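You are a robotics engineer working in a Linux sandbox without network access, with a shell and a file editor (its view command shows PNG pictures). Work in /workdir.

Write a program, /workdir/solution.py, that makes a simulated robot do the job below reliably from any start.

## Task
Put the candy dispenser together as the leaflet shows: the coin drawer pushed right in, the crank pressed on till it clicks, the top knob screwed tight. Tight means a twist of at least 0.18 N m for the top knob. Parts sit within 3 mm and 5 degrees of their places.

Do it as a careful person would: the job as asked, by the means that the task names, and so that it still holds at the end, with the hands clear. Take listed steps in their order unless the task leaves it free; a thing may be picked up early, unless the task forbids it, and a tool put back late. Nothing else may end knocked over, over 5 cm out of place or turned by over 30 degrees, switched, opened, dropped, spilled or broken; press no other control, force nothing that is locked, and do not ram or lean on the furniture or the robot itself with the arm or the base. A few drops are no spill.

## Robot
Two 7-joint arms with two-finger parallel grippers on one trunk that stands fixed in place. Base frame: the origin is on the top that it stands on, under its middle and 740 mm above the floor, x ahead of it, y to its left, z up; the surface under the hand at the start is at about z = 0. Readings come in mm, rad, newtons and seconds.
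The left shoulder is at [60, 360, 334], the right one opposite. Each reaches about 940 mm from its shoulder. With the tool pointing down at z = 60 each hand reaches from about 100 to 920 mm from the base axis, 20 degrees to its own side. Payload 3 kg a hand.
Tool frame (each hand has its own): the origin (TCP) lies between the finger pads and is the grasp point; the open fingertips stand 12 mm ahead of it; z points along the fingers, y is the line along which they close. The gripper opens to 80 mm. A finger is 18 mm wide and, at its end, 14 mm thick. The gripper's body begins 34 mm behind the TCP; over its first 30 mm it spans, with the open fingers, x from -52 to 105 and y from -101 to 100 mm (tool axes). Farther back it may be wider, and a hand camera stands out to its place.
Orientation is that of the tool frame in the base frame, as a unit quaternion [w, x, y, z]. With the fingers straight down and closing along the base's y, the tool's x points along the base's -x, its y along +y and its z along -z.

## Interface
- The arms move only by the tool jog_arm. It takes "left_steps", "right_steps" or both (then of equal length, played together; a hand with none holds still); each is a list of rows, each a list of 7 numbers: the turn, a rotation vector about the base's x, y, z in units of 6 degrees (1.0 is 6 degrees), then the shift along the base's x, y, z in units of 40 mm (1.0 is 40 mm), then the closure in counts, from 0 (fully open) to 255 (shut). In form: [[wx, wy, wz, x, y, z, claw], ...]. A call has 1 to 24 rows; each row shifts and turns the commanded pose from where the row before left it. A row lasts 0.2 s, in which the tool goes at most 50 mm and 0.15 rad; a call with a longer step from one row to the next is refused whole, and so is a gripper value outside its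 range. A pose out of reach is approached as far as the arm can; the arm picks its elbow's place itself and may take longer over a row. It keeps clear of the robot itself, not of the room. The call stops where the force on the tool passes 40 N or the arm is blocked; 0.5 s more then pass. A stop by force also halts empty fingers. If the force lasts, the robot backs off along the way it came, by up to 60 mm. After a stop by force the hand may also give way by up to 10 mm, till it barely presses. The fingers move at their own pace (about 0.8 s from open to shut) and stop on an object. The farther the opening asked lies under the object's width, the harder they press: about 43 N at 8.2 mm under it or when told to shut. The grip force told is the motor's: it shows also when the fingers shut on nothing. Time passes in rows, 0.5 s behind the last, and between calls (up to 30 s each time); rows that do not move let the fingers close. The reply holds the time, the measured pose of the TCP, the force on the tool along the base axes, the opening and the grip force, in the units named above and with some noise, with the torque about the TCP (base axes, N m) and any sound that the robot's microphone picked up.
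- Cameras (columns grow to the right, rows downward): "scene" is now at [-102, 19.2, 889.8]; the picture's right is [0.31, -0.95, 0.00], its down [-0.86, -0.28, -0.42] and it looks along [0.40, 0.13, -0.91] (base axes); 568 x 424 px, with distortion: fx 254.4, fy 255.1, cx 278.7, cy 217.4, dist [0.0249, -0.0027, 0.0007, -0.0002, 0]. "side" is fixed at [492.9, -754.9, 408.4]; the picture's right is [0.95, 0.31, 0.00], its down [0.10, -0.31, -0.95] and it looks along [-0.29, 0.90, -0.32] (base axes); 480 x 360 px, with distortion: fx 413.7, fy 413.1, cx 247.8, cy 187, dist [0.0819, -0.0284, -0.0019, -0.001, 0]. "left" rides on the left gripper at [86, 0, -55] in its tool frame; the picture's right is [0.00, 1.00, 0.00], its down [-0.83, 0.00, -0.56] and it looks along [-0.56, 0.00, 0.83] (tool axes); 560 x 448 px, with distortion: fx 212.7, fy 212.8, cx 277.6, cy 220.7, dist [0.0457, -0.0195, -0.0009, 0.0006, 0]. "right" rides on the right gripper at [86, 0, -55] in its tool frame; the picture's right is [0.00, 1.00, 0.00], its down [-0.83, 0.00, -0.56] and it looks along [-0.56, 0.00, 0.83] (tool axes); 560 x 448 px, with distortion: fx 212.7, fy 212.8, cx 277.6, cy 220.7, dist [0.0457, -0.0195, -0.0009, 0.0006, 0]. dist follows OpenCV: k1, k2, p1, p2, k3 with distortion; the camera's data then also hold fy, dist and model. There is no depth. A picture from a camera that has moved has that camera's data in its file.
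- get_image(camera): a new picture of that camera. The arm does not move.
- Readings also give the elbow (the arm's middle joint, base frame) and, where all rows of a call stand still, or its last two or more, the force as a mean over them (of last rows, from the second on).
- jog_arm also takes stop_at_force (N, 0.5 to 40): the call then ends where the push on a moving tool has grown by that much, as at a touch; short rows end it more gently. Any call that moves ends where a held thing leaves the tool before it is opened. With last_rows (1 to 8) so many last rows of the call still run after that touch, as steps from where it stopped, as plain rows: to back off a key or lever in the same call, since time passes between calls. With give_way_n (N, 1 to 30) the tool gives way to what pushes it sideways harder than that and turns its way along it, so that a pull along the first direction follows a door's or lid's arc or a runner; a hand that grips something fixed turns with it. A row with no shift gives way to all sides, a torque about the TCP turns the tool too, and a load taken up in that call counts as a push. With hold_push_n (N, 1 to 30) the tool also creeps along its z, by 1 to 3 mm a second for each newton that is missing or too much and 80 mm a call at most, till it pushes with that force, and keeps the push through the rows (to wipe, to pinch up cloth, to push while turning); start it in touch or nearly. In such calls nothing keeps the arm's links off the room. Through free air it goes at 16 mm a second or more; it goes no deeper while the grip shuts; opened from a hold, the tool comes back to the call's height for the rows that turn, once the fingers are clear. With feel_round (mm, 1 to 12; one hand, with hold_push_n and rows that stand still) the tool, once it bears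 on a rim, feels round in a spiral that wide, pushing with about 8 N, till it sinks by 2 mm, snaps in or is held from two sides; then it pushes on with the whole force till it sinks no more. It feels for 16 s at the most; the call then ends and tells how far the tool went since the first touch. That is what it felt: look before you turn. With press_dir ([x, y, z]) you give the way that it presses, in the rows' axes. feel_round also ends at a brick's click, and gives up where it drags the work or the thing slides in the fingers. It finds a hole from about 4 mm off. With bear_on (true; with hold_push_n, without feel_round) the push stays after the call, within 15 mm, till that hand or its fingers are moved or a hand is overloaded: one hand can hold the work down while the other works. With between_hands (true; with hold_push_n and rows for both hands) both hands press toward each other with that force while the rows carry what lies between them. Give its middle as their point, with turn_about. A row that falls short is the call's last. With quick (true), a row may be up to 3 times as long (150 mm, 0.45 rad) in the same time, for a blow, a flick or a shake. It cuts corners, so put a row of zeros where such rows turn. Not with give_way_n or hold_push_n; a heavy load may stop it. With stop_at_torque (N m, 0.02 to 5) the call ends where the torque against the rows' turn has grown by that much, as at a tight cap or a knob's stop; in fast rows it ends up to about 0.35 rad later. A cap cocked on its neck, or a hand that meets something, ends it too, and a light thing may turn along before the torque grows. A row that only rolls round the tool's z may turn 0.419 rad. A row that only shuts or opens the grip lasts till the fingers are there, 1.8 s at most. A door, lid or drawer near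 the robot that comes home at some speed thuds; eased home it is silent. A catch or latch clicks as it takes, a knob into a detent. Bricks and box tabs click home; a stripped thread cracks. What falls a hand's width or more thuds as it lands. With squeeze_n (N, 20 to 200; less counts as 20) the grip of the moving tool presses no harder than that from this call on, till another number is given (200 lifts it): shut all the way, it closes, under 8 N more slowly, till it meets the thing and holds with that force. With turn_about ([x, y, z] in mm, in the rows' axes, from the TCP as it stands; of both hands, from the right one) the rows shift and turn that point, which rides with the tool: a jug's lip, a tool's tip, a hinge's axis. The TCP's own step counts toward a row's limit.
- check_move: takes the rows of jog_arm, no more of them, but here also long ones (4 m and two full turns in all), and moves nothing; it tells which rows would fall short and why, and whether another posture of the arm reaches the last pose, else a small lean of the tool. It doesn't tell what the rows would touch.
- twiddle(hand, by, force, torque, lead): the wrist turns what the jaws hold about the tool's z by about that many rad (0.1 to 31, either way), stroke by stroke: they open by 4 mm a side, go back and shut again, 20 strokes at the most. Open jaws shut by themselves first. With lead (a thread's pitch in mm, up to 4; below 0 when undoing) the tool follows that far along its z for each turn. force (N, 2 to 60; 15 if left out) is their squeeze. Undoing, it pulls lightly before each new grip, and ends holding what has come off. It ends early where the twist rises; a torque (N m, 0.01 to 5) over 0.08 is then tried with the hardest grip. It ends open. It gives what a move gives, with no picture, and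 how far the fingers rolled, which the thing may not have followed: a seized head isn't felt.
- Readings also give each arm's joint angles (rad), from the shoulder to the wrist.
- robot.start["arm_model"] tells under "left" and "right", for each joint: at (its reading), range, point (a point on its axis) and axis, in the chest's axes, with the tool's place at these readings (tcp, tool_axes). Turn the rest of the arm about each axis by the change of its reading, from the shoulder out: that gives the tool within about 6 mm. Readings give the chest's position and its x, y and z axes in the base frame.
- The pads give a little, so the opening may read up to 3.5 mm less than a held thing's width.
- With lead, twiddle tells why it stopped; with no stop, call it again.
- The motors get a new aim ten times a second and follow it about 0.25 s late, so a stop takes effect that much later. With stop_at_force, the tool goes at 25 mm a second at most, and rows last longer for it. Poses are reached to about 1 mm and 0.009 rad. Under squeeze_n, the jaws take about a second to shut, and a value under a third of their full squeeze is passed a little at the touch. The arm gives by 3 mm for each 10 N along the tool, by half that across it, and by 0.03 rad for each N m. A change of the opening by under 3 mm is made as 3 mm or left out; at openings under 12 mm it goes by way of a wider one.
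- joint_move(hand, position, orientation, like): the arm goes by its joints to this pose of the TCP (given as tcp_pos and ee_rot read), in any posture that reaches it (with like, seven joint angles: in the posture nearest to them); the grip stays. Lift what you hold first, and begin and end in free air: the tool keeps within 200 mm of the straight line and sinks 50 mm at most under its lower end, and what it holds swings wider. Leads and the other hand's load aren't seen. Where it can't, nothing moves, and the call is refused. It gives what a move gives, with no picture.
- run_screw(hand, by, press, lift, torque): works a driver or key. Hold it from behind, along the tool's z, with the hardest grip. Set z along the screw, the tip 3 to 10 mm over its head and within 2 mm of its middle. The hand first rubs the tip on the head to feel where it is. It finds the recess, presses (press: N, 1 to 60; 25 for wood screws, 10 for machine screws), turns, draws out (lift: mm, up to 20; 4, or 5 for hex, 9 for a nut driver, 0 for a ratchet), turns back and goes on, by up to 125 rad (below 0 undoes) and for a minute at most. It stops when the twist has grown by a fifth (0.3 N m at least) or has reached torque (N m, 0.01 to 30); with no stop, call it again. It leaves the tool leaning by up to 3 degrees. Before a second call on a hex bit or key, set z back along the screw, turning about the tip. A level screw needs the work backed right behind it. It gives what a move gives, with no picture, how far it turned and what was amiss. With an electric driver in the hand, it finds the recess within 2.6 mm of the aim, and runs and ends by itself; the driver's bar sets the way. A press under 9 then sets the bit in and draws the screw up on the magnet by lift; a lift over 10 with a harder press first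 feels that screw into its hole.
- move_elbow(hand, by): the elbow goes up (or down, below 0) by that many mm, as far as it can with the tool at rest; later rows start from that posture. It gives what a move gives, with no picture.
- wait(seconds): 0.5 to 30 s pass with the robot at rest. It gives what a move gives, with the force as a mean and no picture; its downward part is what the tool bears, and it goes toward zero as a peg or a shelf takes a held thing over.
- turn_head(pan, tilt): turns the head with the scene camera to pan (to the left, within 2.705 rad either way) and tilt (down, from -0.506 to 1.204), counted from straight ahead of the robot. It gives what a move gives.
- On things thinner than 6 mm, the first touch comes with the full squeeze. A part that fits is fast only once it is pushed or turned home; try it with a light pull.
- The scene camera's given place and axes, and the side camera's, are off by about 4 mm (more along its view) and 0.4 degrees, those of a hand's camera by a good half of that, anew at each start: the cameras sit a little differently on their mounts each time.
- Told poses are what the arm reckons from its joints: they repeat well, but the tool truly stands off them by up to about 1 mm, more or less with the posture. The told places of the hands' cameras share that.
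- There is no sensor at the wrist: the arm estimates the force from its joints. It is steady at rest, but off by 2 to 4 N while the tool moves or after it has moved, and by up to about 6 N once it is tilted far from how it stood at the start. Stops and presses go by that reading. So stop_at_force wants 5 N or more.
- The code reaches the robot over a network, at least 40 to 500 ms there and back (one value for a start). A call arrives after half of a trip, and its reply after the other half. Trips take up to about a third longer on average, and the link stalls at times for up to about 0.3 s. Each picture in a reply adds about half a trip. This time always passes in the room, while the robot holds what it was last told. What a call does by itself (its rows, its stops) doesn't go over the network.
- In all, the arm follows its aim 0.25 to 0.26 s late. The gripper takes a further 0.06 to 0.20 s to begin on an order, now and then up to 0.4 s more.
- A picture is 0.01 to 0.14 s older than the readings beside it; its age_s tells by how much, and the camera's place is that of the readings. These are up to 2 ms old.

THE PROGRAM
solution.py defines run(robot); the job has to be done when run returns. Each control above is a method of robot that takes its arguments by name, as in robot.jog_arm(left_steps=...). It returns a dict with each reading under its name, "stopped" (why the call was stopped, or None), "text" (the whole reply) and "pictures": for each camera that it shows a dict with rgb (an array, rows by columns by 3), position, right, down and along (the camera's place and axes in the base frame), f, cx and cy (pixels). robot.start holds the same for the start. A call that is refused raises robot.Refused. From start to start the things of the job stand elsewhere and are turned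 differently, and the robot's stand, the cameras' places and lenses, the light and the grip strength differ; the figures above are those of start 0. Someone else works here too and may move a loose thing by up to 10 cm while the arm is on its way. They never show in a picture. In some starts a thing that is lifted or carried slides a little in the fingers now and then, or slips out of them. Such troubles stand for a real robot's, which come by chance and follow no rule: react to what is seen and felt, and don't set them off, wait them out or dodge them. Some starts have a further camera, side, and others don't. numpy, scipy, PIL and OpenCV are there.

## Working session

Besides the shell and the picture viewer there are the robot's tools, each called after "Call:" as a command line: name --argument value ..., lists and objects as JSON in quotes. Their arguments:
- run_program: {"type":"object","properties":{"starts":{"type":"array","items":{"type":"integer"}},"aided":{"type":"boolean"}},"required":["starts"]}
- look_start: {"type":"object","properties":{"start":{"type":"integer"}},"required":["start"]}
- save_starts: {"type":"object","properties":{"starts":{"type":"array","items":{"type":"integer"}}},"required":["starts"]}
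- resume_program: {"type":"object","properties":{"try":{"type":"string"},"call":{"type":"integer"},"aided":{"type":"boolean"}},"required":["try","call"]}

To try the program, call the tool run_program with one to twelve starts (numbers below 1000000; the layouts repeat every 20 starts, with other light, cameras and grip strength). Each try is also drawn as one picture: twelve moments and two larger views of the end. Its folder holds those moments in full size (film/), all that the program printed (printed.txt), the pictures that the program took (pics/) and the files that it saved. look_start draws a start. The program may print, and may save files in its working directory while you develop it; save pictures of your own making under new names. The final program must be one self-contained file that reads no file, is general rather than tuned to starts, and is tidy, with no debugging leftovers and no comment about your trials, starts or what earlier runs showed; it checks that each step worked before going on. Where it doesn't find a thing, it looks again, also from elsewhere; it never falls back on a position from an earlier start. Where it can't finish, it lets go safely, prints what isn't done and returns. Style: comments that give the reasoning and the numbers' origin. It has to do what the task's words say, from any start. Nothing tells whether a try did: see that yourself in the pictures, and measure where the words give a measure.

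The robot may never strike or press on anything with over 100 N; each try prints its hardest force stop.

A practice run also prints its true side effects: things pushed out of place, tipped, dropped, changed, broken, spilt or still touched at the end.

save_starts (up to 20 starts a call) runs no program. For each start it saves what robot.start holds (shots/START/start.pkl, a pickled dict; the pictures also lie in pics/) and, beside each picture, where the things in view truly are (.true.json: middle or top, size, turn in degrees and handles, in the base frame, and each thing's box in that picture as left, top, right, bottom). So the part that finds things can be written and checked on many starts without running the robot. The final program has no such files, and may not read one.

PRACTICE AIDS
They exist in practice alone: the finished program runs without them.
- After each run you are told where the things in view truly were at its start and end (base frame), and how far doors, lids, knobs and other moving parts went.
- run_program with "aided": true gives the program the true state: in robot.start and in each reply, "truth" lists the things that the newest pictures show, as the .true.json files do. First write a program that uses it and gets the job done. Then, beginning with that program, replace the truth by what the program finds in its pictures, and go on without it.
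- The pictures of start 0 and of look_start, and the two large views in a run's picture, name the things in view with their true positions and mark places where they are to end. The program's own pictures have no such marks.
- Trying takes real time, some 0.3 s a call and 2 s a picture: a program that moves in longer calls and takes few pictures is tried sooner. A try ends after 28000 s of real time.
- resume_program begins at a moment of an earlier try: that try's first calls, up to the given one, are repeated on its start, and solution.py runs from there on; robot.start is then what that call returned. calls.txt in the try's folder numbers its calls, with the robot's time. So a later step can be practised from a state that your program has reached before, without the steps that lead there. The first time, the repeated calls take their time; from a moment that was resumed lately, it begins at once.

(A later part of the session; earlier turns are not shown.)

View /workdir/runs/039_start140/film.png

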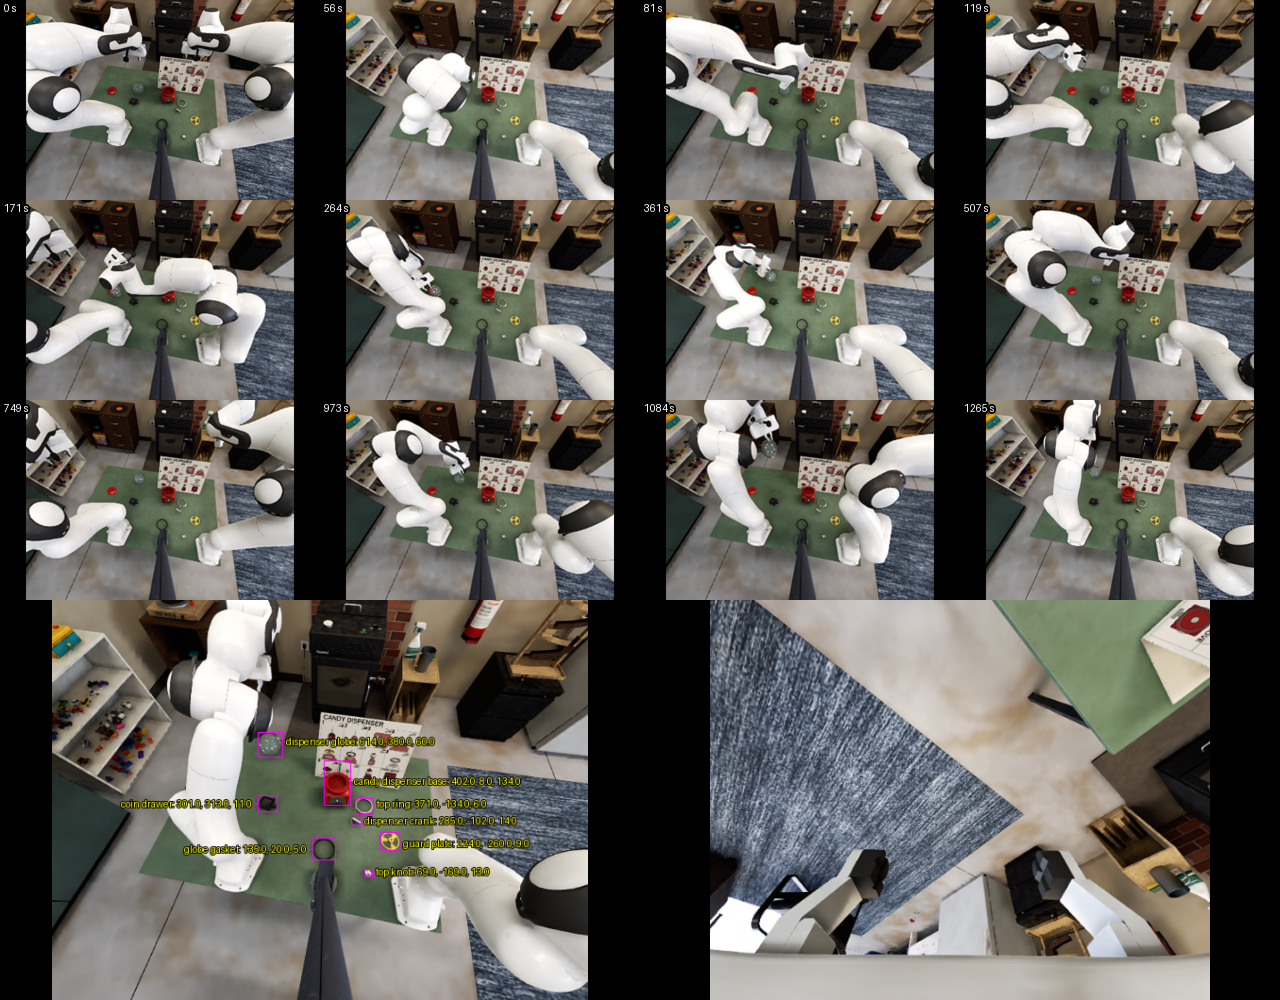

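```bash
cd /workdir && cat src/70_grips.py src/75_plans.py src/90_run.py
```

```text
# ---------------------------------------------------------------------------
# How each part is held, and the way that it takes to its seat
# ---------------------------------------------------------------------------

HOVER = 65.0   # mm over a grip from which the hand's camera has the whole part in view
ROD_OPENING = 44.0
THREADED = ("wheel", "guard", "dome", "knob")   # these have a hub, whose bore leaves the rod 0.3 mm a side
LEANS = (-33 * DEG, 53 * DEG)   # beyond these, the camera or the hand's back meets the table
NECK_OUT_OF_REACH = 100 * DEG   # the tilt from which the globe overhangs its neck


class Grip:
    """The tool's pose in the part's frame, the opening to come with, and the width between the pads."""

    def __init__(self, tool, opening, width, cost=0.0):
        self.tool, self.opening, self.width, self.cost = tool, opening, width, cost


def over(point, floor, heading, lean):
    """A tool pose above `point` whose fingers' lowest corner (9 x 12.3 mm from the TCP) is at height `floor`."""
    return tool_pose([*point, floor + 12.3 * math.cos(lean) + 9.0 * abs(math.sin(lean))], heading, lean)


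def crank_grips(frame):
    """Across the ends of its bar, so that the pads line it up. The leans are those that it has on the pin."""
    grips, middle = [], carry(frame, 21.3 * AHEAD)
    for twin in PARTS["crank"].twins:
        for lean in (33, 41, 60):
            tool = frame @ twin @ tool_pose([0.0, 0.0, 0.0], math.pi, lean * DEG)
            if tool[2, 2] < 0.0 and LEANS[0] < math.asin(tool[2, 0]) < LEANS[1]:
                tool = over(middle[:2], max(middle[2] - 11.0, 1.2), bearing(tool[:3, 0]), math.asin(tool[2, 0]))
                grips.append(Grip(inverse(frame) @ tool, 70.0, 46.0))
    return grips


def round_grips(name, leans):
    """Rings are taken by their wall: they are wider than the jaws open, and the gasket would squash."""
    radius, floor, opening, width = {
        "wheel": (0.0, 10.5, 50.0, 22.0), "guard": (0.0, 4.0, 50.0, 22.0), "gasket": (44.5, 1.2, 32.0, 7.0),
        "globe": (0.0, 99.4, 80.0, 66.0), "ring": (37.6, 4.0, 30.0, 6.0), "dome": (0.0, 16.5, 56.0, 27.0),
        "knob": (0.0, 8.0, 56.0, 27.0)}[name]
    headings = (-90, 90) if radius else range(0, 120, 15) if name in ("wheel", "guard") else (0,)
    # The globe's neck is only 6 mm high, and a leaning finger touches it with a corner.
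    grips = [Grip(over((radius, 0.0), floor, heading * DEG, lean * DEG), opening, width, abs(lean) / 12.0 * (name == "globe"))
             for heading in headings for lean in leans]
    if len(leans) > 1 and name in THREADED:
        # Close to an obstacle, a hub can be had with more lean, a little higher up, by the pads' lowest corners.
        grips += [Grip(over(-short * level(heading * DEG)[:2], max(floor, least), heading * DEG, lean * DEG), opening, width, 1.5)
                  for heading in headings for lean, short, least in ((-38, 0.0, 12.5), (57, 5.0, 8.5))]
    return grips


def seating_grips(name, frame):
    """The grips with which the part, lying at `frame`, can be brought to its seat.

    The rod is longer than the fingers. With a lean of over 45 degrees it passes between the
    hand's body and its camera, so whatever has to go far down the rod is held that way.
    """
    if name == "drawer":
        return [Grip(over((19.0, 0.0), 1.8, math.pi, 45 * DEG), 44.0, 15.0)]
    if name == "crank":
        return crank_grips(frame)
    return round_grips(name, (47,) if name in ("wheel", "guard", "gasket") else (0,))


def fetching_grips(name, frame, leans):
    """The grips that are good enough to move the part to another place on the table."""
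    if name == "drawer":     # by its handle, across its tray, or by its back wall
        holds = [((17.0, 0.0), 1.8, 0, 44.0, 15.0), ((-20.0, 0.0), 3.0, 0, 80.0, 58.0), ((-53.0, 0.0), 6.0, 90, 24.0, 3.0)]
    elif name == "crank":    # by the ends of its bar, or across one of them
        middle, _, height = carry(resting(frame), 21.3 * AHEAD)
        holds = [((middle, 0.0), max(height - 9.0, 1.2), 0, 70.0, 46.0)]
        holds += [((middle, side * 19.0), max(height - 9.0, 1.2), 90, 40.0, 13.0) for side in (-1, 1)]
    elif name == "globe" and tilt_of(frame) > NECK_OUT_OF_REACH:   # by the wall of its foot, which is 7 mm high
        return [Grip(pose(rotation=turn(math.pi * AHEAD)) @ over((38.3, 0.0), -6.0, side * 90 * DEG, lean * DEG), 26.0, 5.0,
                     abs(lean) / 40.0) for side in (-1, 1) for lean in leans]
    else:
        return round_grips(name, leans)
    to_part = inverse(resting(frame))
    return [Grip(to_part @ over(point, floor, (heading + side) * DEG, lean * DEG), opening, width, cost=0.4 * k)
            for k, (point, floor, heading, opening, width) in enumerate(holds) for side in (0, 180) for lean in leans
            # Fingers on the drawer's handle must not lean over its front plate.
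            if not (name == "drawer" and k == 0 and lean * math.cos(side * DEG) > 16)]


def resting(frame):
    """The same height and tilt, but at the origin, with the y axis (which is level) along y."""
    return pose(frame[2, 3] * UP, spin(math.pi / 2 - bearing(frame[:3, 1])) @ frame[:3, :3])


# How high over its seat a part is let go: where the rod would reach the hand, or a finger the base.
LET_GO = {"wheel": 72.0, "guard": 56.0, "gasket": 2.5, "globe": 0.0, "ring": 3.0, "dome": 0.0, "knob": 0.0}


def route(name):
    """The part's poses in the base's frame, from where it waits while the base is measured to where it is let go."""
    seat = PARTS[name].seat
    if name == "drawer":   # it passes the crank's pin by 8 mm; the hand's back would meet the base on the last 22 mm
        return [shifted(seat, [76.0, 0.0, 35.0]), shifted(seat, [76.0, 0.0, -seat[2, 3]]),
                shifted(seat, 60.0 * AHEAD), shifted(seat, 22.0 * AHEAD)]
    if name == "crank":
        return [shifted(seat, 50.0 * AHEAD), shifted(seat, 16.0 * AHEAD), seat]
    return [shifted(seat, (ROD_TOP + 20.0 - seat[2, 3]) * UP), shifted(seat, LET_GO[name] * UP)]


def pick_ways(name, frame, held):
    """Straight down to a grip or, for a leaning hand, also along its fingers, under what overhangs."""
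    tool, load = frame @ inverse(held), load_balls(name, held)
    hover, back = shifted(tool, HOVER * UP), tool @ pose(-170.0 * UP)
    straight = [overhead(hover, load), overhead(hover, load), hover, tool]
    slanting = [overhead(back, load), back, tool @ pose(-HOVER * UP), tool]
    if is_tipped(name, frame):   # on any other way, a finger would hook it by its opening
        return [slanting]
    return [straight, slanting] if tool[2, 2] > -0.95 else [straight]


def lookouts(tool, base):
    """Two poses beside `tool` from which the camera sees the rod past the load, from ways 90 degrees apart."""
    camera = tool @ MOUNT
    ahead = level(bearing(camera[:3, 2]))
    shift = (base[:3, 3] - camera[:3, 3]) * [1.0, 1.0, 0.0] - 50.0 * ahead
    return [shifted(tool, shift + side * 52.0 * np.cross(UP, ahead)) for side in (-1, 1)]


def rod_tools(base, leans):
    """Tool poses on the rod. At this height its end stays 12 mm short of the hand's body."""
    return [tool_pose(carry(base, 246.0 * UP), heading * DEG, lean * DEG)
            for heading in range(0, 360, 30) for lean in leans]


def pushing_tool(base, out):
    """The pose at which the shut fingertips touch the drawer's handle while it is `out` mm short of home."""
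    return base @ shifted(PARTS["drawer"].seat, (22.6 + out) * AHEAD) @ seating_grips("drawer", None)[0].tool


def seat_way(name, base, twin, held):
    """The tool's way when it holds the part at `held` and sets it turned by `twin`."""
    tools = [base @ stop @ twin @ inverse(held) for stop in route(name)]
    load = load_balls(name, held)
    if name in ("drawer", "crank"):   # the drawer hides the base from above, unless it is tipped aside
        lookout = tools[0] @ pose(rotation=turn(-32 * DEG * ASIDE * (name == "drawer")))
        return [overhead(lookout, load), overhead(tools[0], load), *tools]
    tools = lookouts(tools[0], base) + tools
    return [overhead(tools[0], load), *tools]


# ---------------------------------------------------------------------------
# Choosing the arm, the grip and, where need be, a better place for a part
# ---------------------------------------------------------------------------

def grouped(grips):
    """The grips that come with the same opening, so that they can be planned together."""
    return [[grip for grip in grips if grip.opening == opening] for opening in {grip.opening for grip in grips}]


def pick_plans(rig, name, frame, grips, arms=None):
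    """Plans that come down on the part at `frame`, the best first. Each tells its grip."""
    twins = [pose()] if name == "crank" else PARTS[name].twins
    found = []
    for group in grouped(grips):
        offers = [(way, grip) for grip in group for twin in twins for way in pick_ways(name, frame @ twin, inverse(grip.tool))]
        for plan in rig.plans([way for way, _ in offers], arms, gap=group[0].opening, load=NO_LOAD,
                              blocks=rig.blocks((name,))):
            plan.grip = offers[plan.index][1]
            plan.cost += plan.grip.cost
            found.append(plan)
    return sorted(found, key=lambda plan: plan.cost)


def grasping_plans(rig, name, enough=0.0):
    """Plans that get hold of the part in any way. Further leans are tried till one costs less than `enough`."""
    frame, found = rig.places[name], []
    for leans in ((0,), (-27, -14, 15, 30, 42, 51), (-32, -21, -7, 7, 22, 36, 46)):
        found += pick_plans(rig, name, frame, fetching_grips(name, frame, leans))
        if found and min(plan.cost for plan in found) < (enough if len(leans) == 1 else 4.0):
            break
    return sorted(found, key=lambda plan: plan.cost)


def holding_plans(rig, work, base):
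    """Plans for the other arm to take the rod while the arm of `work` is on the last stretch of its way."""
    worker = work.arm.balls(work.path[-3:])
    ways = [[overhead(tool @ pose(-60.0 * UP)), tool @ pose(-60.0 * UP), tool] for tool in rod_tools(base, (-25, 0, 30))]
    return work.arm.other.plans(ways, ROD_OPENING, NO_LOAD, rig.blocks(("base", "crank")), worker, rig.base_blocks(base))


def seat_plans(rig, name, base, held, width, arms=None):
    """Plans that bring the part, held at `held`, to its seat. Each tells how the part is turned there."""
    twins = PARTS[name].twins
    found = rig.plans([seat_way(name, base, twin, held) for twin in twins], arms, gap=width + 16.0,
                      load=load_balls(name, held), blocks=rig.blocks((name, "base")), tall=rig.base_blocks(base))
    for plan in found:
        plan.twin = twins[plan.index]
    if name == "crank":
        found = [plan for arm in rig.arms for plan in [plan for plan in found if plan.arm is arm][:3]]
        for plan in found:
            plan.cost += min((hold.cost for hold in holding_plans(rig, plan, base)), default=math.inf)
        found = sorted((plan for plan in found if plan.cost < math.inf), key=lambda plan: plan.cost)
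    return found


def seating_costs(rig, name, frame, base):
    """What it costs to seat the part, for each pair of an arm and a grip that can do it."""
    costs = {}
    for grip in seating_grips(name, frame):
        for plan in seat_plans(rig, name, base, inverse(grip.tool), grip.width)[::-1]:
            costs[plan.arm, grip] = plan.cost
    return costs


def direct_plans(rig, name, frame, costs):
    """Plans that pick the part up at `frame` such that it can be seated without a change of grip."""
    found = []
    for arm in rig.arms:
        for plan in pick_plans(rig, name, frame, [grip for user, grip in costs if user is arm], [arm]):
            plan.cost += costs[arm, plan.grip]
            found.append(plan)
    return sorted(found, key=lambda plan: plan.cost)


def free_spots(rig, name, near, reserved):
    """Places on the table with room round them and within easy reach, the best first."""
    spots = np.array([(x, y, 0.0) for x in range(170, 620, 30) for y in range(-540, 541, 30)])
    spots = spots[rig.on_table(spots, 90.0)]
    blocks = rig.blocks((name,)) + rig.fixed + list(reserved)
    size = np.max(np.linalg.norm(PARTS[name].balls[:, :2], axis=1) + PARTS[name].balls[:, 3])
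    for_part = room_left(spots[:, None] + 5 * UP, np.array([size]), blocks)
    for_hand = room_left(spots[:, None] + 90 * UP, np.zeros(1), blocks, enough=190.0)
    reach = np.min([np.linalg.norm((spots - arm.chain.points[1])[:, :2], axis=1) for arm in rig.arms], 0)
    merit = (np.minimum(for_part, 50.0) + 0.6 * np.minimum(for_hand, 190.0) - 0.5 * np.maximum(400.0 - reach, 0.0)
             - 0.04 * np.linalg.norm(spots[:, :2] - near[:2], axis=1))
    chosen = []
    for k in np.argsort(-merit):
        if for_part[k] > 18.0 and all(np.linalg.norm(spots[k] - spot) > 65.0 for spot in chosen):
            chosen.append(spots[k])
    return chosen[:14]


def turns_on_table(name, frame, spot):
    """The poses in which the part can be laid down at that spot: as it lies now but turned, the globe more upright."""
    if name == "globe":
        if tilt_of(frame) <= NECK_OUT_OF_REACH:
            return [pose(spot)]
        return [tipped_globe(spot, heading * DEG, tilt * DEG) for heading in range(0, 360, 60) for tilt in (65, 90)]
    count = 12 if name in ("drawer", "crank") else 1
    return [shifted(twin @ resting(frame), spot) for twin in spins(count)]


def fetch_plans(rig, name, base, reserved):
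    """Plans that pick the part up to lay it where a direct plan works. Each tells that pose."""
    frame, picks = rig.places[name], {}
    costs = seating_costs(rig, name, frame, base)
    for plan in grasping_plans(rig, name) if costs else []:
        picks.setdefault((plan.arm, plan.grip), plan)
    picks = [plan for arm in rig.arms for plan in [plan for plan in picks.values() if plan.arm is arm][:4]]
    found = []
    for tried, spot in enumerate(free_spots(rig, name, frame[:3, 3], reserved) if picks else []):
        for goal in turns_on_table(name, frame, spot):
            onward = [tilt_of(goal)] if is_tipped(name, goal) else [plan.cost for plan in direct_plans(rig, name, goal, costs)]
            for pick in picks if onward else []:
                for plan in pick_plans(rig, name, goal, [pick.grip], [pick.arm])[:1]:
                    option = Plan(pick.arm, pick.index, pick.way, pick.path, pick.cost + plan.cost + onward[0])
                    option.grip, option.goal = pick.grip, goal
                    found.append(option)
        if found and min(plan.cost for plan in found) < min(pick.cost for pick in picks) + 1.0 + 0.7 * tried:
            break
    return sorted(found, key=lambda plan: plan.cost)


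# ---------------------------------------------------------------------------
# The job
# ---------------------------------------------------------------------------

TRIES = 10   # for each step


def put_on(rig, name):
    if name not in rig.built:
        arm = next((arm for arm in rig.arms if arm.holds == name), None) or pick_up(rig, name)
        {"drawer": insert_drawer, "crank": press_crank}.get(name, stack)(rig, arm)


def recover(rig):
    """After a setback: get the hands clear, and find what may have moved."""
    for arm in rig.arms:
        if not arm.holds and arm.claw == 255.0:
            arm.release()
    clear_out(rig)
    for arm in rig.arms:
        # A part gets a second chance in the same grip; then it is taken anew.
        if arm.holds and (rig.setbacks % 2 == 0 or "base" in rig.missing):
            put_back(rig, arm)
    for name in sorted(rig.missing):
        # What was lost over the rod may have slid down onto its seat.
        over_rod = name in LET_GO and math.dist(rig.missing[name][:2], rig.places["base"][:2, 3]) < 60.0
        view = view_from(rig, rig.places["base"][:2, 3]) if over_rod and name not in rig.places else None
        if view and sits(rig, name, view):
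            rig.built.append(name)
            del rig.missing[name]
        else:
            find_again(rig, name)
    for _ in range(3):   # a globe that lies on its neck takes two grips to stand up again
        if is_tipped("globe", rig.places.get("globe", pose())):
            move_part(rig, "globe", rig.places["base"])
            if "globe" in rig.missing:
                find_again(rig, "globe")


def give_up(rig):
    """Leave the hands empty and clear, as far as that can still be done."""
    for rig.setbacks in range(TRIES):
        try:
            clear_out(rig)
            for arm in rig.arms:
                if arm.holds:
                    put_back(rig, arm)
            return
        except (Trouble, rig.robot.Refused):
            continue


def persist(rig, step):
    """Do a step, if need be in several tries."""
    for arm in rig.arms:
        arm.barred = []
    for rig.setbacks in range(TRIES):
        try:
            if rig.setbacks:
                recover(rig)
            return step(rig)
        except (Trouble, rig.robot.Refused) as trouble:
            log("SETBACK", trouble, dump=1)  #DBG
            reason = trouble
    raise Trouble(reason)


def run(robot):
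    rig = Rig(robot)
    steps = [("looking over the table", survey), ("placing the base", place_base)]
    for name, part in PARTS.items():
        steps.append((f"putting on the {part.title}", lambda rig, name=name: put_on(rig, name)))
        if name == "drawer":
            steps.append(("pushing the drawer home", push_drawer))
    steps.append(("tightening the knob", tighten_knob))
    try:
        while steps:
            log("STEP", steps[0][0])  #DBG
            persist(rig, steps[0][1])
            del steps[0]
        print("The candy dispenser is put together.")
    except Trouble as trouble:
        print(f"Not done: {', '.join(title for title, _ in steps)}. It failed because {trouble}.")
        give_up(rig)
    log("END")  #DBG
```

```bash
cd /workdir && cat src/77_station.py src/80_steps.py
```

```text
# ---------------------------------------------------------------------------
# Where the base is worked on
# ---------------------------------------------------------------------------

BASE_RADIUS = 80.0   # to its corners
BASE_LIFT = 8.0      # it is carried so low that a slip does no harm


class Station:
    """A pose for the base, and the parts that must be moved out of the way first."""

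    def __init__(self, frame, hindering, cost):
        self.frame, self.hindering, self.cost = frame, hindering, cost

    def reserved(self, rig):
        """The room that the base needs on its way there, and the hand and wrist before its front."""
        way = [between(rig.places["base"], self.frame, share) for share in np.linspace(0.0, 1.0, 8)]
        return ([block(frame, radius=BASE_RADIUS + 10.0, top=30.0) for frame in way] + rig.base_blocks(self.frame)
                + [block(self.frame, (150, 150), 0, 30.0, (210, 0))])


def picking_cost(rig, name):
    """What it costs to get hold of the part at all. Mostly an upright hand will do."""
    return min((plan.cost for plan in grasping_plans(rig, name, enough=1.5)), default=math.inf)


def working_cost(rig, base, hindering=()):
    """How awkward the work is with the base at that pose; infinite if some of it cannot be done."""
    present, cost = rig.places, 0.0
    rig.places = {name: frame for name, frame in present.items() if name not in hindering} | {"base": base}
    try:
        # The gasket goes deepest down the rod and the globe is the bulkiest: where they can be seated, all can.
        for name in ("drawer", "crank", "gasket", "globe"):
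            if name in present and cost < math.inf:
                cost += min(seating_costs(rig, name, present[name], base).values(), default=math.inf)
        for name, frame in rig.places.items():
            if name in PARTS and apart(frame, base)[0] < 230.0 and cost < math.inf:
                cost += 0.3 * picking_cost(rig, name)
    finally:
        rig.places = present
    return cost


def stations(rig):
    """Stations at which a hand can get before the base's front, the most promising first."""
    present = rig.places["base"][:3, 3]
    spots = np.array([present] + [(x, y, 0.0) for x in range(210, 600, 25) for y in range(-500, 501, 25)])
    spots = spots[rig.on_table(spots, 130.0) & (np.linalg.norm(spots - present, axis=1) < 420.0)]
    ways = present + np.linspace(0.0, 1.0, 16)[:, None] * (spots[:, None] - present)
    frames = np.array([[shifted(twin, spot) for twin in spins(24)] for spot in spots])
    held = inverse(seating_grips("drawer", None)[0].tool)
    tools, load = frames @ route("drawer")[1] @ inverse(held), load_balls("drawer", held)

    def in_the_way(blocks, of_hand=True):
        room = room_left(ways[:, :, None], np.array([BASE_RADIUS]), blocks)
        # The base may stand close to a thing where it is, so long as it moves away from it.
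        blocked = (room < np.minimum(room[:, :1] - 1.0, 10.0)).any(1) | (room[:, -1] < 15.0)
        return blocked[:, None] | (of_hand & (rig.arms[0].hand_room(tools, 32.0, load, blocks) < 8.0))

    fixed = rig.blocks(("base", *PARTS))
    costs = np.where(in_the_way(fixed + rig.fixed) | ~rig.on_table(tools[..., :3, 3], 20.0), math.inf,
                     np.linalg.norm(spots - present, axis=1)[:, None] / 200.0)
    hinders = {name: in_the_way(rig.blocks_of(name), name != "drawer") for name in rig.places if name in PARTS}
    for name, hindered in hinders.items():
        costs[hindered] += (6.0 if name == "globe" else 2.0) + 0.3 * picking_cost(rig, name)   # a dropped globe rolls away
    order = [k for k in zip(*np.unravel_index(np.argsort(costs, None), costs.shape)) if costs[k] < math.inf]
    found = {}
    for first in range(0, len(order), 300):
        batch = order[first:first + 300]
        if len(found) > 60 and costs[batch[0]] > sorted(found.values())[30]:
            break
        for plan in rig.plans([[tools[k]] for k in batch], gap=32.0, load=load, blocks=fixed):
            found.setdefault(batch[plan.index], costs[batch[plan.index]] + 3.0 * plan.cost)
    return [Station(frames[k], [name for name in hinders if hinders[name][k]], costs[k])
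            for k in sorted(found, key=found.get)]


def carrying_plans(rig, goal):
    """Plans that take the base by its rod and set it down at `goal`."""
    present, ways = rig.places["base"], []
    for tool in rod_tools(present, (0,)):
        end = goal @ inverse(present) @ tool
        ways.append([overhead(tool), tool, shifted(tool, BASE_LIFT * UP), shifted(end, BASE_LIFT * UP), end, overhead(end)])
    return rig.plans(ways, gap=ROD_OPENING, load=NO_LOAD, blocks=rig.blocks(("base",)))


def best_station(rig, content):
    """The best station; None if the work costs less than `content` where the base is, or nothing is better."""
    least, best, tried = working_cost(rig, rig.places["base"]), None, []
    log("here", least)  #DBG
    for station in stations(rig) if least > content else []:
        if any(np.all(np.less(apart(station.frame, other), (40.0, 0.3))) for other in tried):
            continue
        tried.append(station.frame)
        plans = carrying_plans(rig, station.frame)
        cost = station.cost + plans[0].cost + working_cost(rig, station.frame, station.hindering) if plans else math.inf
        log("station", station.frame[:2, 3], round(bearing(station.frame[:3, 0]) / DEG), station.hindering, round(station.cost, 1), round(cost, 1))  #DBG
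        if cost + 1.0 < least:
            least, best = cost + 1.0, station
        if least < 5.0 + 0.6 * len(tried):
            break
    if least == math.inf:
        raise Trouble("there is no place for the base at which the hands can work")
    return best


# ---------------------------------------------------------------------------
# Taking a part, laying it down, and moving the base
# ---------------------------------------------------------------------------

def measure_lying(name, views, guess):
    """The pose of a part on the table: only its place and its turn about the upright are open."""
    rest, edges = resting(guess), PARTS[name].edges
    to_part = inverse(rest)
    turns = 0.2 if len(PARTS[name].twins) < 24 else 0.0
    found = best_fit(views, lambda eye, up: edges(carry(to_part, eye), rest[2, :3]).placed(rest), guess @ to_part,
                     [6.0, 6.0, 0.02, 0.0, 0.0, turns], reach=(9, 6, 4, 2.5, 1.5, 1.5))
    return Fit(found.frame @ rest, found.support, found.count)


def measure_held(arm, view):
    """Where the part sits in the hand. Between flat pads it can slide along them and turn about their line."""
    edges, held, to_part = PARTS[arm.holds].edges, arm.held, inverse(arm.held)

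    def shape(eye, up):
        return edges(carry(to_part, eye), to_part[:3, :3] @ up).placed(held)

    spread = [1.5, 0.3, 1.5, 0.01, 0.03, 0.01]
    found = fit([view], shape, view.tool, spread, reach=(4, 2.5, 1.5, 1.5))
    starts = [(x, 0.0, z, 0.0, swing, 0.0) for x, z, swing in (
        (4, 0, 0), (-4, 0, 0), (0, 4, 0), (0, -3, 0), (0, 8, 0), (0, 0, 0.15), (0, 0, -0.15), (0, 0, 0.35), (0, 0, -0.35))]
    slid = max((fit([view], shape, nudged(view.tool, np.array(start)), 3 * np.array(spread)) for start in starts),
               key=lambda other: other.support)
    log("in hand", arm.holds, arm.gap, *[(round(f.support, 2), f.count, (inverse(view.tool) @ f.frame)[:3, 3], turn_vector((inverse(view.tool) @ f.frame)[:3, :3]) / DEG) for f in (found, slid)], at=(arm.holds, view.tool @ held))  #DBG
    if slid.support > found.support + (0.3 if arm.holds == "crank" else 0.15):   # its chrome shows few true edges
        found = slid
    frame = found.frame @ held
    if arm.holds in ("wheel", "guard"):   # a round hub can also roll between them
        frame = fit([view], edges, frame, [0.3, 0.3, 0.3, 0.0, 0.0, 0.2], reach=(9, 6, 4, 2.5, 1.5, 1.5)).frame
    return inverse(view.tool) @ frame


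def check_grip(arm, view):
    """Follow a small slide of the part in the fingers; after a large one, its way must be planned anew."""
    held, arm.held = arm.held, measure_held(arm, view)
    if any(np.greater(apart(held, arm.held), (6.0, 0.1))):
        raise Trouble("it slid in the fingers")


def come_down(arm, tool, back=UP):
    """Go on to a pose against the way `back`, the last stretch by feel; gives how far short of it something was met."""
    arm.advance(shifted(tool, 26.0 * unit(back)), pace=1.5 * SLOW, rest=1)
    arm.way_back.insert(0, arm.tool)
    short = arm.creep(tool, force=8.0, pace=2.5)
    if not short and not arm.holds and apart(arm.tool, tool)[0] > 0.7:
        arm.settle(tool)
    return short


def shut_on(rig, arm, name, grip, tool):
    """Shut the jaws on a part for which `tool` is the exact pose.

    They line it up between them, so the hand's small error counts only along the pads.
    """
    error = inverse(arm.tool) @ tool
    arm.held = pose(error[:3, 3] * [1.0, 0.0, 1.0], turn(turn_vector(error[:3, :3]) * ASIDE)) @ inverse(grip.tool)
    if not arm.seize(name, grip.width):
        arm.grip(grip.opening)   # as they came, so that nothing stays wedged between them
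        raise Trouble("the jaws did not shut on it")
    del rig.places[name], rig.missing[name]


def take(rig, name, plans):
    """Pick the part up by the best of the plans, after a close look. Gives that plan."""
    rig.missing[name] = middle_of(name, rig.places[name])
    plan = rig.begin(plans)
    arm, (top, above, hover, tool) = plan.arm, plan.way
    log("take", name, arm.name, "lean", round(math.asin(tool[2, 0]) / DEG), "cost", plan.cost)  #DBG
    arm.set_gap(plan.grip.opening)
    arm.follow(top, rest=2)
    check_place(rig, arm.look(), name)
    arm.advance(above)
    arm.advance(hover, rest=2)
    view = arm.look()
    found = measure_lying(name, [view], rig.places[name])
    log("lying", name, found.support, found.count, at=(name, found.frame))  #DBG
    # Dark edges in shadow show badly, so the pattern has a say too; but it cannot tell whether the globe stands.
    if found.support < 0.35 and (name == "globe" and not rig.setbacks or not check_place(rig, view, name)):
        raise Trouble("it is not where it was")
    back, tool = (hover - tool)[:3, 3], found.frame @ inverse(rig.places[name]) @ tool
    rig.places[name] = arm.came_from = found.frame
    if come_down(arm, tool, back) > 1.0:
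        raise Trouble("a finger met something on the way down")
    shut_on(rig, arm, name, plan.grip, tool)
    arm.back_off()
    return plan


def lay_down(rig, arm, goals):
    """Lay what the hand holds on the table, at the first of these poses that it can get to."""
    name = arm.holds
    twins = [pose()] if name == "crank" else PARTS[name].twins
    offers = (rig.plans([way for twin in twins for way in pick_ways(name, goal @ twin, arm.held)], [arm],
                        gap=arm.gap + 20.0, load=NO_LOAD, blocks=rig.blocks()) for goal in goals)
    _, above, hover, tool = rig.begin(next(filter(None, offers), [])).way
    arm.advance(above)
    arm.advance(hover)
    if come_down(arm, shifted(tool, 0.5 * UP), (hover - tool)[:3, 3]) > 14.0:
        raise Trouble("something lies where it was to be laid down")
    rig.places[name] = tool @ arm.held
    if is_tipped(name, rig.places[name]):   # it may roll on
        rig.missing[name] = middle_of(name, rig.places[name])
    arm.release()
    arm.back_off()


def put_back(rig, arm):
    """Lay what the hand holds where it came from, or else on any free spot."""
    name, frame = arm.holds, arm.came_from
    spots = free_spots(rig, name, frame[:3, 3], Station(rig.places["base"], [], 0.0).reserved(rig))
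    goals = [goal for spot in spots for goal in turns_on_table(name, frame, spot)]
    lay_down(rig, arm, [frame] * (rig.setbacks < 3) + goals)


def move_part(rig, name, base, reserved=()):
    """Lay the part where it can be picked up with a grip that seats it. Neighbours that hem it in go first."""
    frame = rig.places[name]
    distances = {other: apart(rig.places[other], frame)[0] for other in rig.places if other in PARTS and other != name}
    neighbours = sorted((other for other in distances if distances[other] < 200.0), key=distances.get)
    plans = fetch_plans(rig, name, base, reserved)
    while neighbours and not plans:
        other = neighbours.pop(0)
        aside = fetch_plans(rig, other, base, [*reserved, block(frame, radius=150.0, top=30.0)])
        if aside:
            plan = take(rig, other, aside)
            lay_down(rig, plan.arm, [plan.goal])
            plans = fetch_plans(rig, name, base, reserved)
    plan = take(rig, name, plans)
    lay_down(rig, plan.arm, [plan.goal])


def pick_up(rig, name):
    """Take the part with a grip that can seat it. Gives the arm."""
    for _ in range(3):
        costs = seating_costs(rig, name, rig.places[name], rig.places["base"])
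        plans = direct_plans(rig, name, rig.places[name], costs)
        if plans:
            return take(rig, name, plans).arm
        if costs:
            move_part(rig, name, rig.places["base"])
        else:
            place_base(rig)
    raise Trouble("no grip on it would bring it to its seat")


def carry_base(rig, goal):
    """Take the base by its rod and set it down at `goal`."""
    plan = rig.begin(carrying_plans(rig, goal))
    arm, (top, tool, lifted, arrived, end, above_end), planned = plan.arm, plan.way, rig.places["base"]
    arm.set_gap(ROD_OPENING)
    arm.follow(top, rest=2)
    shift = (measure_base(rig, [arm.look()]) - planned)[:3, 3]
    rig.missing["base"] = planned[:3, 3]
    come_down(arm, shifted(tool, shift))
    if not arm.seize("base", 6.0):
        raise Trouble("the jaws did not shut on the base's rod")
    arm.way_back, rig.missing["base"] = [], goal[:3, 3]
    arm.settle(shifted(lifted, shift), pace=SLOW / 2)   # the arm gives under its weight
    arm.follow(arrived, pace=1.5 * SLOW, rest=1)
    arm.follow(end, pace=CREEP)
    rig.places["base"] = goal
    arm.release()
    arm.back_off()
    find_again(rig, "base")   # it may have turned in the grip


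def place_base(rig):
    """See that the base stands where the hands can get at its front and over its rod."""
    for content in (5.0, 9.0, 14.0):
        station = best_station(rig, content)
        if station is None:
            return
        for name in station.hindering:
            move_part(rig, name, station.frame, station.reserved(rig))
        if any(np.greater(apart(station.frame, rig.places["base"]), (10.0, 0.1))):
            carry_base(rig, station.frame)
```

```bash
cd /workdir && cat src/85_front.py src/87_stack.py; cat dev/res.py dev/mkres.py
```

```text
# ---------------------------------------------------------------------------
# The drawer and the crank
# ---------------------------------------------------------------------------

def come_before(rig, plan):
    """Come down before the base's front to the third pose of the plan, with a look from the first and one from there."""
    arm, planned = plan.arm, rig.places["base"]
    arm.follow(plan.way[0], rest=2)
    move = measure_base(rig, [arm.past_load(arm.look())]) @ inverse(planned)
    arm.follow(move @ plan.way[1], rest=1)
    arm.advance(move @ plan.way[2], pace=BRISK, rest=2)
    view = arm.look()
    measure_base(rig, [arm.past_load(view)])
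    return view


def hold_base(rig, work):
    """Press the base down by its rod with the other hand: alone, it slides at about 8 N."""
    plan = rig.begin(holding_plans(rig, work, rig.places["base"]))
    arm, (_, hover, tool) = plan.arm, plan.way
    log("holder", arm.name, "lean", round(math.asin(tool[2, 0]) / DEG), plan.cost)  #DBG
    arm.set_gap(ROD_OPENING)
    arm.follow(plan.way[0])
    if come_down(arm, tool, (hover - tool)[:3, 3]) > 3.0 or not arm.seize("base", 6.0):
        raise Trouble("the other hand did not get hold of the rod")
    arm.jog([arm.row()] * 8, hold_push_n=25.0, press_dir=[0.0, 0.0, -1.0], bear_on=True)


def clear_out(rig):
    """Take the hands away from the work. One that holds the base waits till the other is off the front."""
    for arm in rig.arms:
        if arm.other.holds == "base" and arm.way_back and apart(arm.tool, arm.way_back[0])[0] < 70.0:
            arm.follow(arm.way_back.pop(0), pace=SLOW)
    for arm in sorted(rig.arms, key=lambda arm: -arm.tool[2, 3]):
        if arm.holds == "base":
            arm.relax(-UP)
            arm.holds = None
            arm.grip(ROD_OPENING)
        try:
            arm.back_off()
        except Trouble:   # where the robot will not go straight on, its joints may find a way
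            if rig.reply["stopped"] or not rig.park(arm):
                raise
            arm.way_back = []


def insert_drawer(rig, arm):
    """Feed the drawer into its slot as far as the hand can go."""
    grip = seating_grips("drawer", None)[0]
    come_before(rig, rig.begin(seat_plans(rig, "drawer", rig.places["base"], arm.held, arm.gap, [arm])))
    waiting = [arm.tool] + arm.way_back

    # The slot leaves a millimetre. Gripped anew on the table before it, the drawer is level and at a known height.
    doorstep = rig.places["base"] @ route("drawer")[1]
    if come_down(arm, shifted(doorstep @ inverse(arm.held), 0.7 * UP)) > 20.0:
        raise Trouble("something lies before the base")
    rig.places["drawer"], rig.missing["drawer"] = doorstep, doorstep[:3, 3]
    arm.release()
    view = arm.look()
    lying = measure_lying("drawer", [view], doorstep)
    log("doorstep", lying.support, (inverse(doorstep) @ lying.frame)[:3, 3], at=("drawer", lying.frame))  #DBG
    base = measure_base(rig, [view.past(load_balls("drawer", doorstep))])
    tool = doorstep @ pose((inverse(doorstep) @ lying.frame)[0, 3] * AHEAD) @ grip.tool
    arm.follow(shifted(tool, 5.0 * UP), pace=SLOW / 2)
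    arm.settle(tool, pace=CREEP)
    shut_on(rig, arm, "drawer", grip, tool)

    # It is aimed at the middle of the slot's play, and where it catches, a little beside that.
    arm.follow(shifted(arm.tool, PARTS["drawer"].seat[2, 3] * UP), pace=SLOW / 2)
    for aside, rise in ((0.0, 0.7), (0.0, 0.7), (0.0, 1.4), (0.9, 0.7), (-0.9, 0.7), (0.0, 0.1)):
        before, deep = (base @ shifted(stop, [0.0, aside, rise]) @ inverse(arm.held) for stop in route("drawer")[2:])
        arm.settle(before)
        arm.way_back = [before] + waiting
        short = arm.creep(deep, pace=1.3)
        stood, base = base, measure_base(rig, [arm.past_load(arm.look())])
        log("deep", short, apart(stood, base)[0], arm.tool[2, 3] - tool[2, 3], at=("drawer", arm.tool @ arm.held))  #DBG
        if short + apart(stood, base)[0] < 12.0:
            arm.release()
            rig.built.append("drawer")
            return arm.back_off()
    raise Trouble("it did not go into its slot")


def push_drawer(rig):
    """Push the drawer home with the shut fingertips, and measure how far it went."""
    start, end = pushing_tool(rig.places["base"], 40.0), pushing_tool(rig.places["base"], 0.0)
    plan = rig.begin(rig.plans([[overhead(start), overhead(start), start, end]], gap=0.0, load=NO_LOAD,
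                               blocks=rig.blocks(("base",)), tall=rig.base_blocks(rig.places["base"])))
    arm = plan.arm
    arm.set_gap(0.0)
    come_before(rig, plan)
    if rig.setbacks:
        hold_base(rig, plan)
    arm.settle(pushing_tool(rig.places["base"], 36.0))
    arm.way_back.insert(0, arm.tool)
    # Pushed 5 mm too far, the base yields: it slides, and the drawer is sure to be at its stop.
    arm.creep(pushing_tool(rig.places["base"], -5.0), force=30.0 if rig.setbacks else 15.0)
    base = measure_base(rig, [arm.look()])
    out = (arm.tool - pushing_tool(base, 0.0))[:3, 3] @ base[:3, 0]
    log("out", out, arm.force, at=("drawer", base @ PARTS["drawer"].seat))  #DBG
    clear_out(rig)
    if abs(out) > 2.5:
        raise Trouble("it did not go right in")


def press_crank(rig, arm):
    """Press the crank onto its pin till it clicks, while the other hand holds the base."""
    plan = rig.begin(seat_plans(rig, "crank", rig.places["base"], arm.held, arm.gap, [arm]))
    come_before(rig, plan)
    hold_base(rig, plan)
    view = arm.look()
    base = measure_base(rig, [arm.past_load(view)])
    check_grip(arm, view)
    before, seat = (base @ stop @ plan.twin @ inverse(arm.held) for stop in route("crank")[1:])
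    inward = -base[:3, 0]
    arm.settle(before)
    arm.way_back.insert(0, before)
    rig.sounds = ""
    # The catch is met 1.2 mm short of home; a touch long before that is the pin's end.
    short = arm.creep(shifted(seat, 3.0 * inward), force=8.0, pace=1.0) - 3.0
    log("on pin", short, at=("crank", arm.tool @ arm.held))  #DBG
    if short > 4.5:
        arm.jog([arm.row()] * 8, hold_push_n=12.0, feel_round=4.0, press_dir=inward.tolist())
        short = (seat - arm.tool)[:3, 3] @ inward
        log("felt round", short, at=("crank", arm.tool @ arm.held))  #DBG
    for force in (14.0, 22.0, 30.0, 38.0):
        if short < 4.5 and not rig.clicked():
            arm.feel((4.0 + 0.3 * force) * inward, force, pace=0.7)   # the arm gives by 0.3 mm a newton
            log("push", force, rig.clicked())  #DBG
    if not rig.clicked():
        raise Trouble("it did not click")
    arm.relax(inward)
    arm.release()
    rig.built.append("crank")
    arm.way_back[0] = shifted(arm.tool, -40.0 * inward)
    clear_out(rig)


# ---------------------------------------------------------------------------
# The parts that go over the rod
# ---------------------------------------------------------------------------

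THREAD_START = 264.5   # the knob's height when it is set on; tight, it is 5.5 turns lower


def sight_rod(rig, arm, plan):
    """Look at the base and the held part from both lookouts. Gives the base's frame, moved to where the rod's end is."""
    views = []
    for lookout in plan.way[1:3]:
        arm.follow(lookout, pace=BRISK, rest=2)
        views.append(arm.look())
    clear = [arm.past_load(view) for view in views]
    base = measure_base(rig, clear)
    bottom = 260.0 if "dome" in rig.built else 232.0
    rod = fit(clear, lambda eye, up: rod_edges(eye, up, bottom), base, [1.5, 1.5, 0.0, 0.0, 0.0, 0.0], (4, 2.5, 1.5, 1.5))
    log("rod", (rod.frame - base)[:3, 3], rod.support, rod.count)  #DBG
    check_grip(arm, views[-1])
    return rod.frame if rod.support > 0.3 else base


def stack(rig, arm):
    """Bring the part down over the rod, and let it go."""
    name = arm.holds
    plan = rig.begin(seat_plans(rig, name, rig.places["base"], arm.held, arm.gap, [arm]))
    base = sight_rod(rig, arm, plan)
    seat = PARTS[name].seat @ plan.twin
    last = THREAD_START if name == "knob" else seat[2, 3] + LET_GO[name]

    def tool_at(height):
        return shifted(base @ seat, (height - seat[2, 3]) * UP) @ inverse(arm.held)

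    arm.follow(tool_at(ROD_TOP + 20.0), pace=BRISK)
    if name in THREADED:
        arm.settle(tool_at(ROD_TOP + 4.0))
        height = ROD_TOP - 10.0 + arm.creep(tool_at(ROD_TOP - 10.0), pace=1.0)
        log("threading", height, at=(name, arm.tool @ arm.held))  #DBG
        if height > ROD_TOP - 1.7:
            raise Trouble("its bore missed the rod")
        short = 0.0 if name == "knob" else arm.creep(tool_at(last), force=8.0, pace=2.0 if name == "dome" else 4.0)
    else:
        arm.follow(tool_at(last + 20.0), pace=1.5 * SLOW, rest=2)
        view = arm.look()
        if name != "ring":   # which goes on the globe, not on the base
            base = measure_base(rig, [arm.past_load(view)])
        check_grip(arm, view)
        arm.settle(tool_at(last + 10.0))
        short = arm.creep(tool_at(last))
    log("down", short, at=(name, arm.tool @ arm.held))  #DBG
    if short > 3.0 and name not in ("wheel", "guard"):   # these two slide down the rod by themselves
        raise Trouble("it stopped short of its seat")
    let_go = arm.tool
    arm.release()
    rig.missing[name] = base[:3, 3]
    arm.follow(shifted(let_go, 65.0 * UP), pace=BRISK, rest=2, gently=16.0)
    if not sits(rig, name, arm.look()):
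        if name not in ("wheel", "guard") and come_down(arm, let_go) < 3.0 and arm.seize(name, arm.width):
            del rig.missing[name]
        raise Trouble("it does not sit on its seat")
    rig.built.append(name)
    del rig.missing[name]
    arm.back_off()


def sits(rig, name, view, tight=False):
    """Whether the part shows on its seat. The fit is good to 3 mm; where the part is absent, its support stays under 0.17."""
    seat = rig.places["base"] @ (pose(THREAD_START * UP) if name == "knob" and not tight else PARTS[name].seat)
    if name == "gasket":   # its edges look like those of the empty groove, but it covers the groove's red
        points = carry(seat, [44.5 * level(angle) + 9.4 * UP for angle in np.arange(48) * 7.5 * DEG])
        pixels = view.pixels(points[~view.hidden(points)])
        log("seated gasket", view.sample(pixels[None], colour_kinds(view)["red"]).mean(), at=(name, seat))  #DBG
        return len(pixels) > 0 and view.sample(pixels[None], colour_kinds(view)["red"]).mean() < 0.2
    found = fit([view], PARTS[name].edges, seat, [1.5, 1.5, 3.0, 0.03, 0.03, 0.2 * (name in ("wheel", "guard"))])
    change = inverse(seat) @ found.frame
    log("seated", name, change[:3, 3], turn_vector(change[:3, :3]) / DEG, found.support, found.count, at=(name, seat))  #DBG
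    return found.support > 0.2 and np.abs(change[:3, 3]).max() < 4.5 and tilt_of(change) < 5 * DEG


def twist(rig, arm, by, torque):
    """Turn the knob down by so many rad; tells whether that torque was reached first."""
    rig.call("twiddle", hand=arm.name, by=by, force=40.0, torque=torque, lead=1.0)
    log("twiddle", torque, rig.reply["fingers rolled"], rig.reply["stopped"], arm.tool[:3, 3], at=("knob", rig.places["base"] @ PARTS["knob"].seat))  #DBG
    return "rose to the torque" in (rig.reply["stopped"] or "")


def tighten_knob(rig):
    """Screw the knob down, and twist it well past the torque that is asked for."""
    grip = seating_grips("knob", None)[0]
    plan = rig.begin(seat_plans(rig, "knob", rig.places["base"], inverse(grip.tool), grip.width))
    arm = plan.arm
    arm.set_gap(grip.width + 18.0)
    arm.follow(plan.way[0], rest=2)
    base = measure_base(rig, [arm.look()])
    height = PARTS["knob"].seat[2, 3] + 1.0 if rig.setbacks else THREAD_START   # a later try finds it further down
    if come_down(arm, base @ pose(height * UP) @ plan.twin @ grip.tool) > 3.0:
        raise Trouble("a finger met something on the way down")
    # It takes about 38 rad. The hand follows the thread, so after 48 it is set to the knob's height again.
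    # A weak grip slips short of 0.32 N m; it is then enough that 0.21 is met again at once.
    tight = any(twist(rig, arm, 12.0, 0.21) for _ in range(4)) and (twist(rig, arm, 1.0, 0.32) or twist(rig, arm, 1.0, 0.21))
    arm.grip(grip.width + 18.0)
    arm.follow(shifted(arm.tool, 50.0 * UP), pace=BRISK, rest=2, gently=16.0)
    arm.way_back = []
    if not (tight and sits(rig, "knob", arm.look(), tight=True)):
        raise Trouble("the knob is not down and tight")
    arm.back_off()
    rig.park(arm)

# resume helper: rebuild the rig's knowledge from a saved view, and go on with the steps from there
def restore(robot,run_dir,view,mounts=None):
    rig=Rig(robot); d=STATE
    rig.table=np.array(d['table'],np.float32); rig.places={k:np.array(v) for k,v in d['places'].items()}; rig.built=list(d['built'])
    for a in rig.arms: a.mount=np.array(d['mounts'][a.name])
    return rig
def run(robot):
    rig=restore(robot,None,None)
    PREP(rig)
    steps=[("placing the base", place_base)] if 'drawer' not in rig.built else []
    for name, part in PARTS.items():
        steps.append((f"putting on the {part.title}", lambda rig, name=name: put_on(rig, name)))
        if name == "drawer" and not PUSHED: steps.append(("pushing the drawer home", push_drawer))
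        if name==UNTIL: break
    else: steps.append(("tightening the knob", tighten_knob))
    for t,s in steps:
        log('STEP',t); persist(rig,s)
    log('END')
# usage: mkres.py RUN VIEW [until] [pushed] [prep code]   -> writes dev/state.py
import sys,pickle,glob,numpy as np
run,view=sys.argv[1],int(sys.argv[2]); until=sys.argv[3] if len(sys.argv)>3 else None
pushed=len(sys.argv)>4 and sys.argv[4]=='1'; prep=sys.argv[5] if len(sys.argv)>5 else 'pass'
d=pickle.load(open('/workdir/runs/%s/v%03d.pkl'%(run,view),'rb')); mounts={}
for f in sorted(glob.glob('/workdir/runs/%s/v*.pkl'%run)):
    e=pickle.load(open(f,'rb'))
    n=e.get('arm') or ('right' if e['other'][0][0][1]>0 else 'left')
    mounts[n]=(np.linalg.inv(e['tool'])@e['camera']).tolist()
st=dict(table=d['table'].tolist(),places={k:v.tolist() for k,v in d['places'].items()},built=d['built'],mounts=mounts,held=None if d['held'] is None else d['held'].tolist(),holds=d['holds'])
open('/workdir/dev/state.py','w').write('\nSTATE=%r\nUNTIL=%r\nPUSHED=%r\ndef PREP(rig):\n    %s\n'%(st,until,pushed,prep))
print(d['built'],list(d['places']),d['holds'],list(mounts))
```

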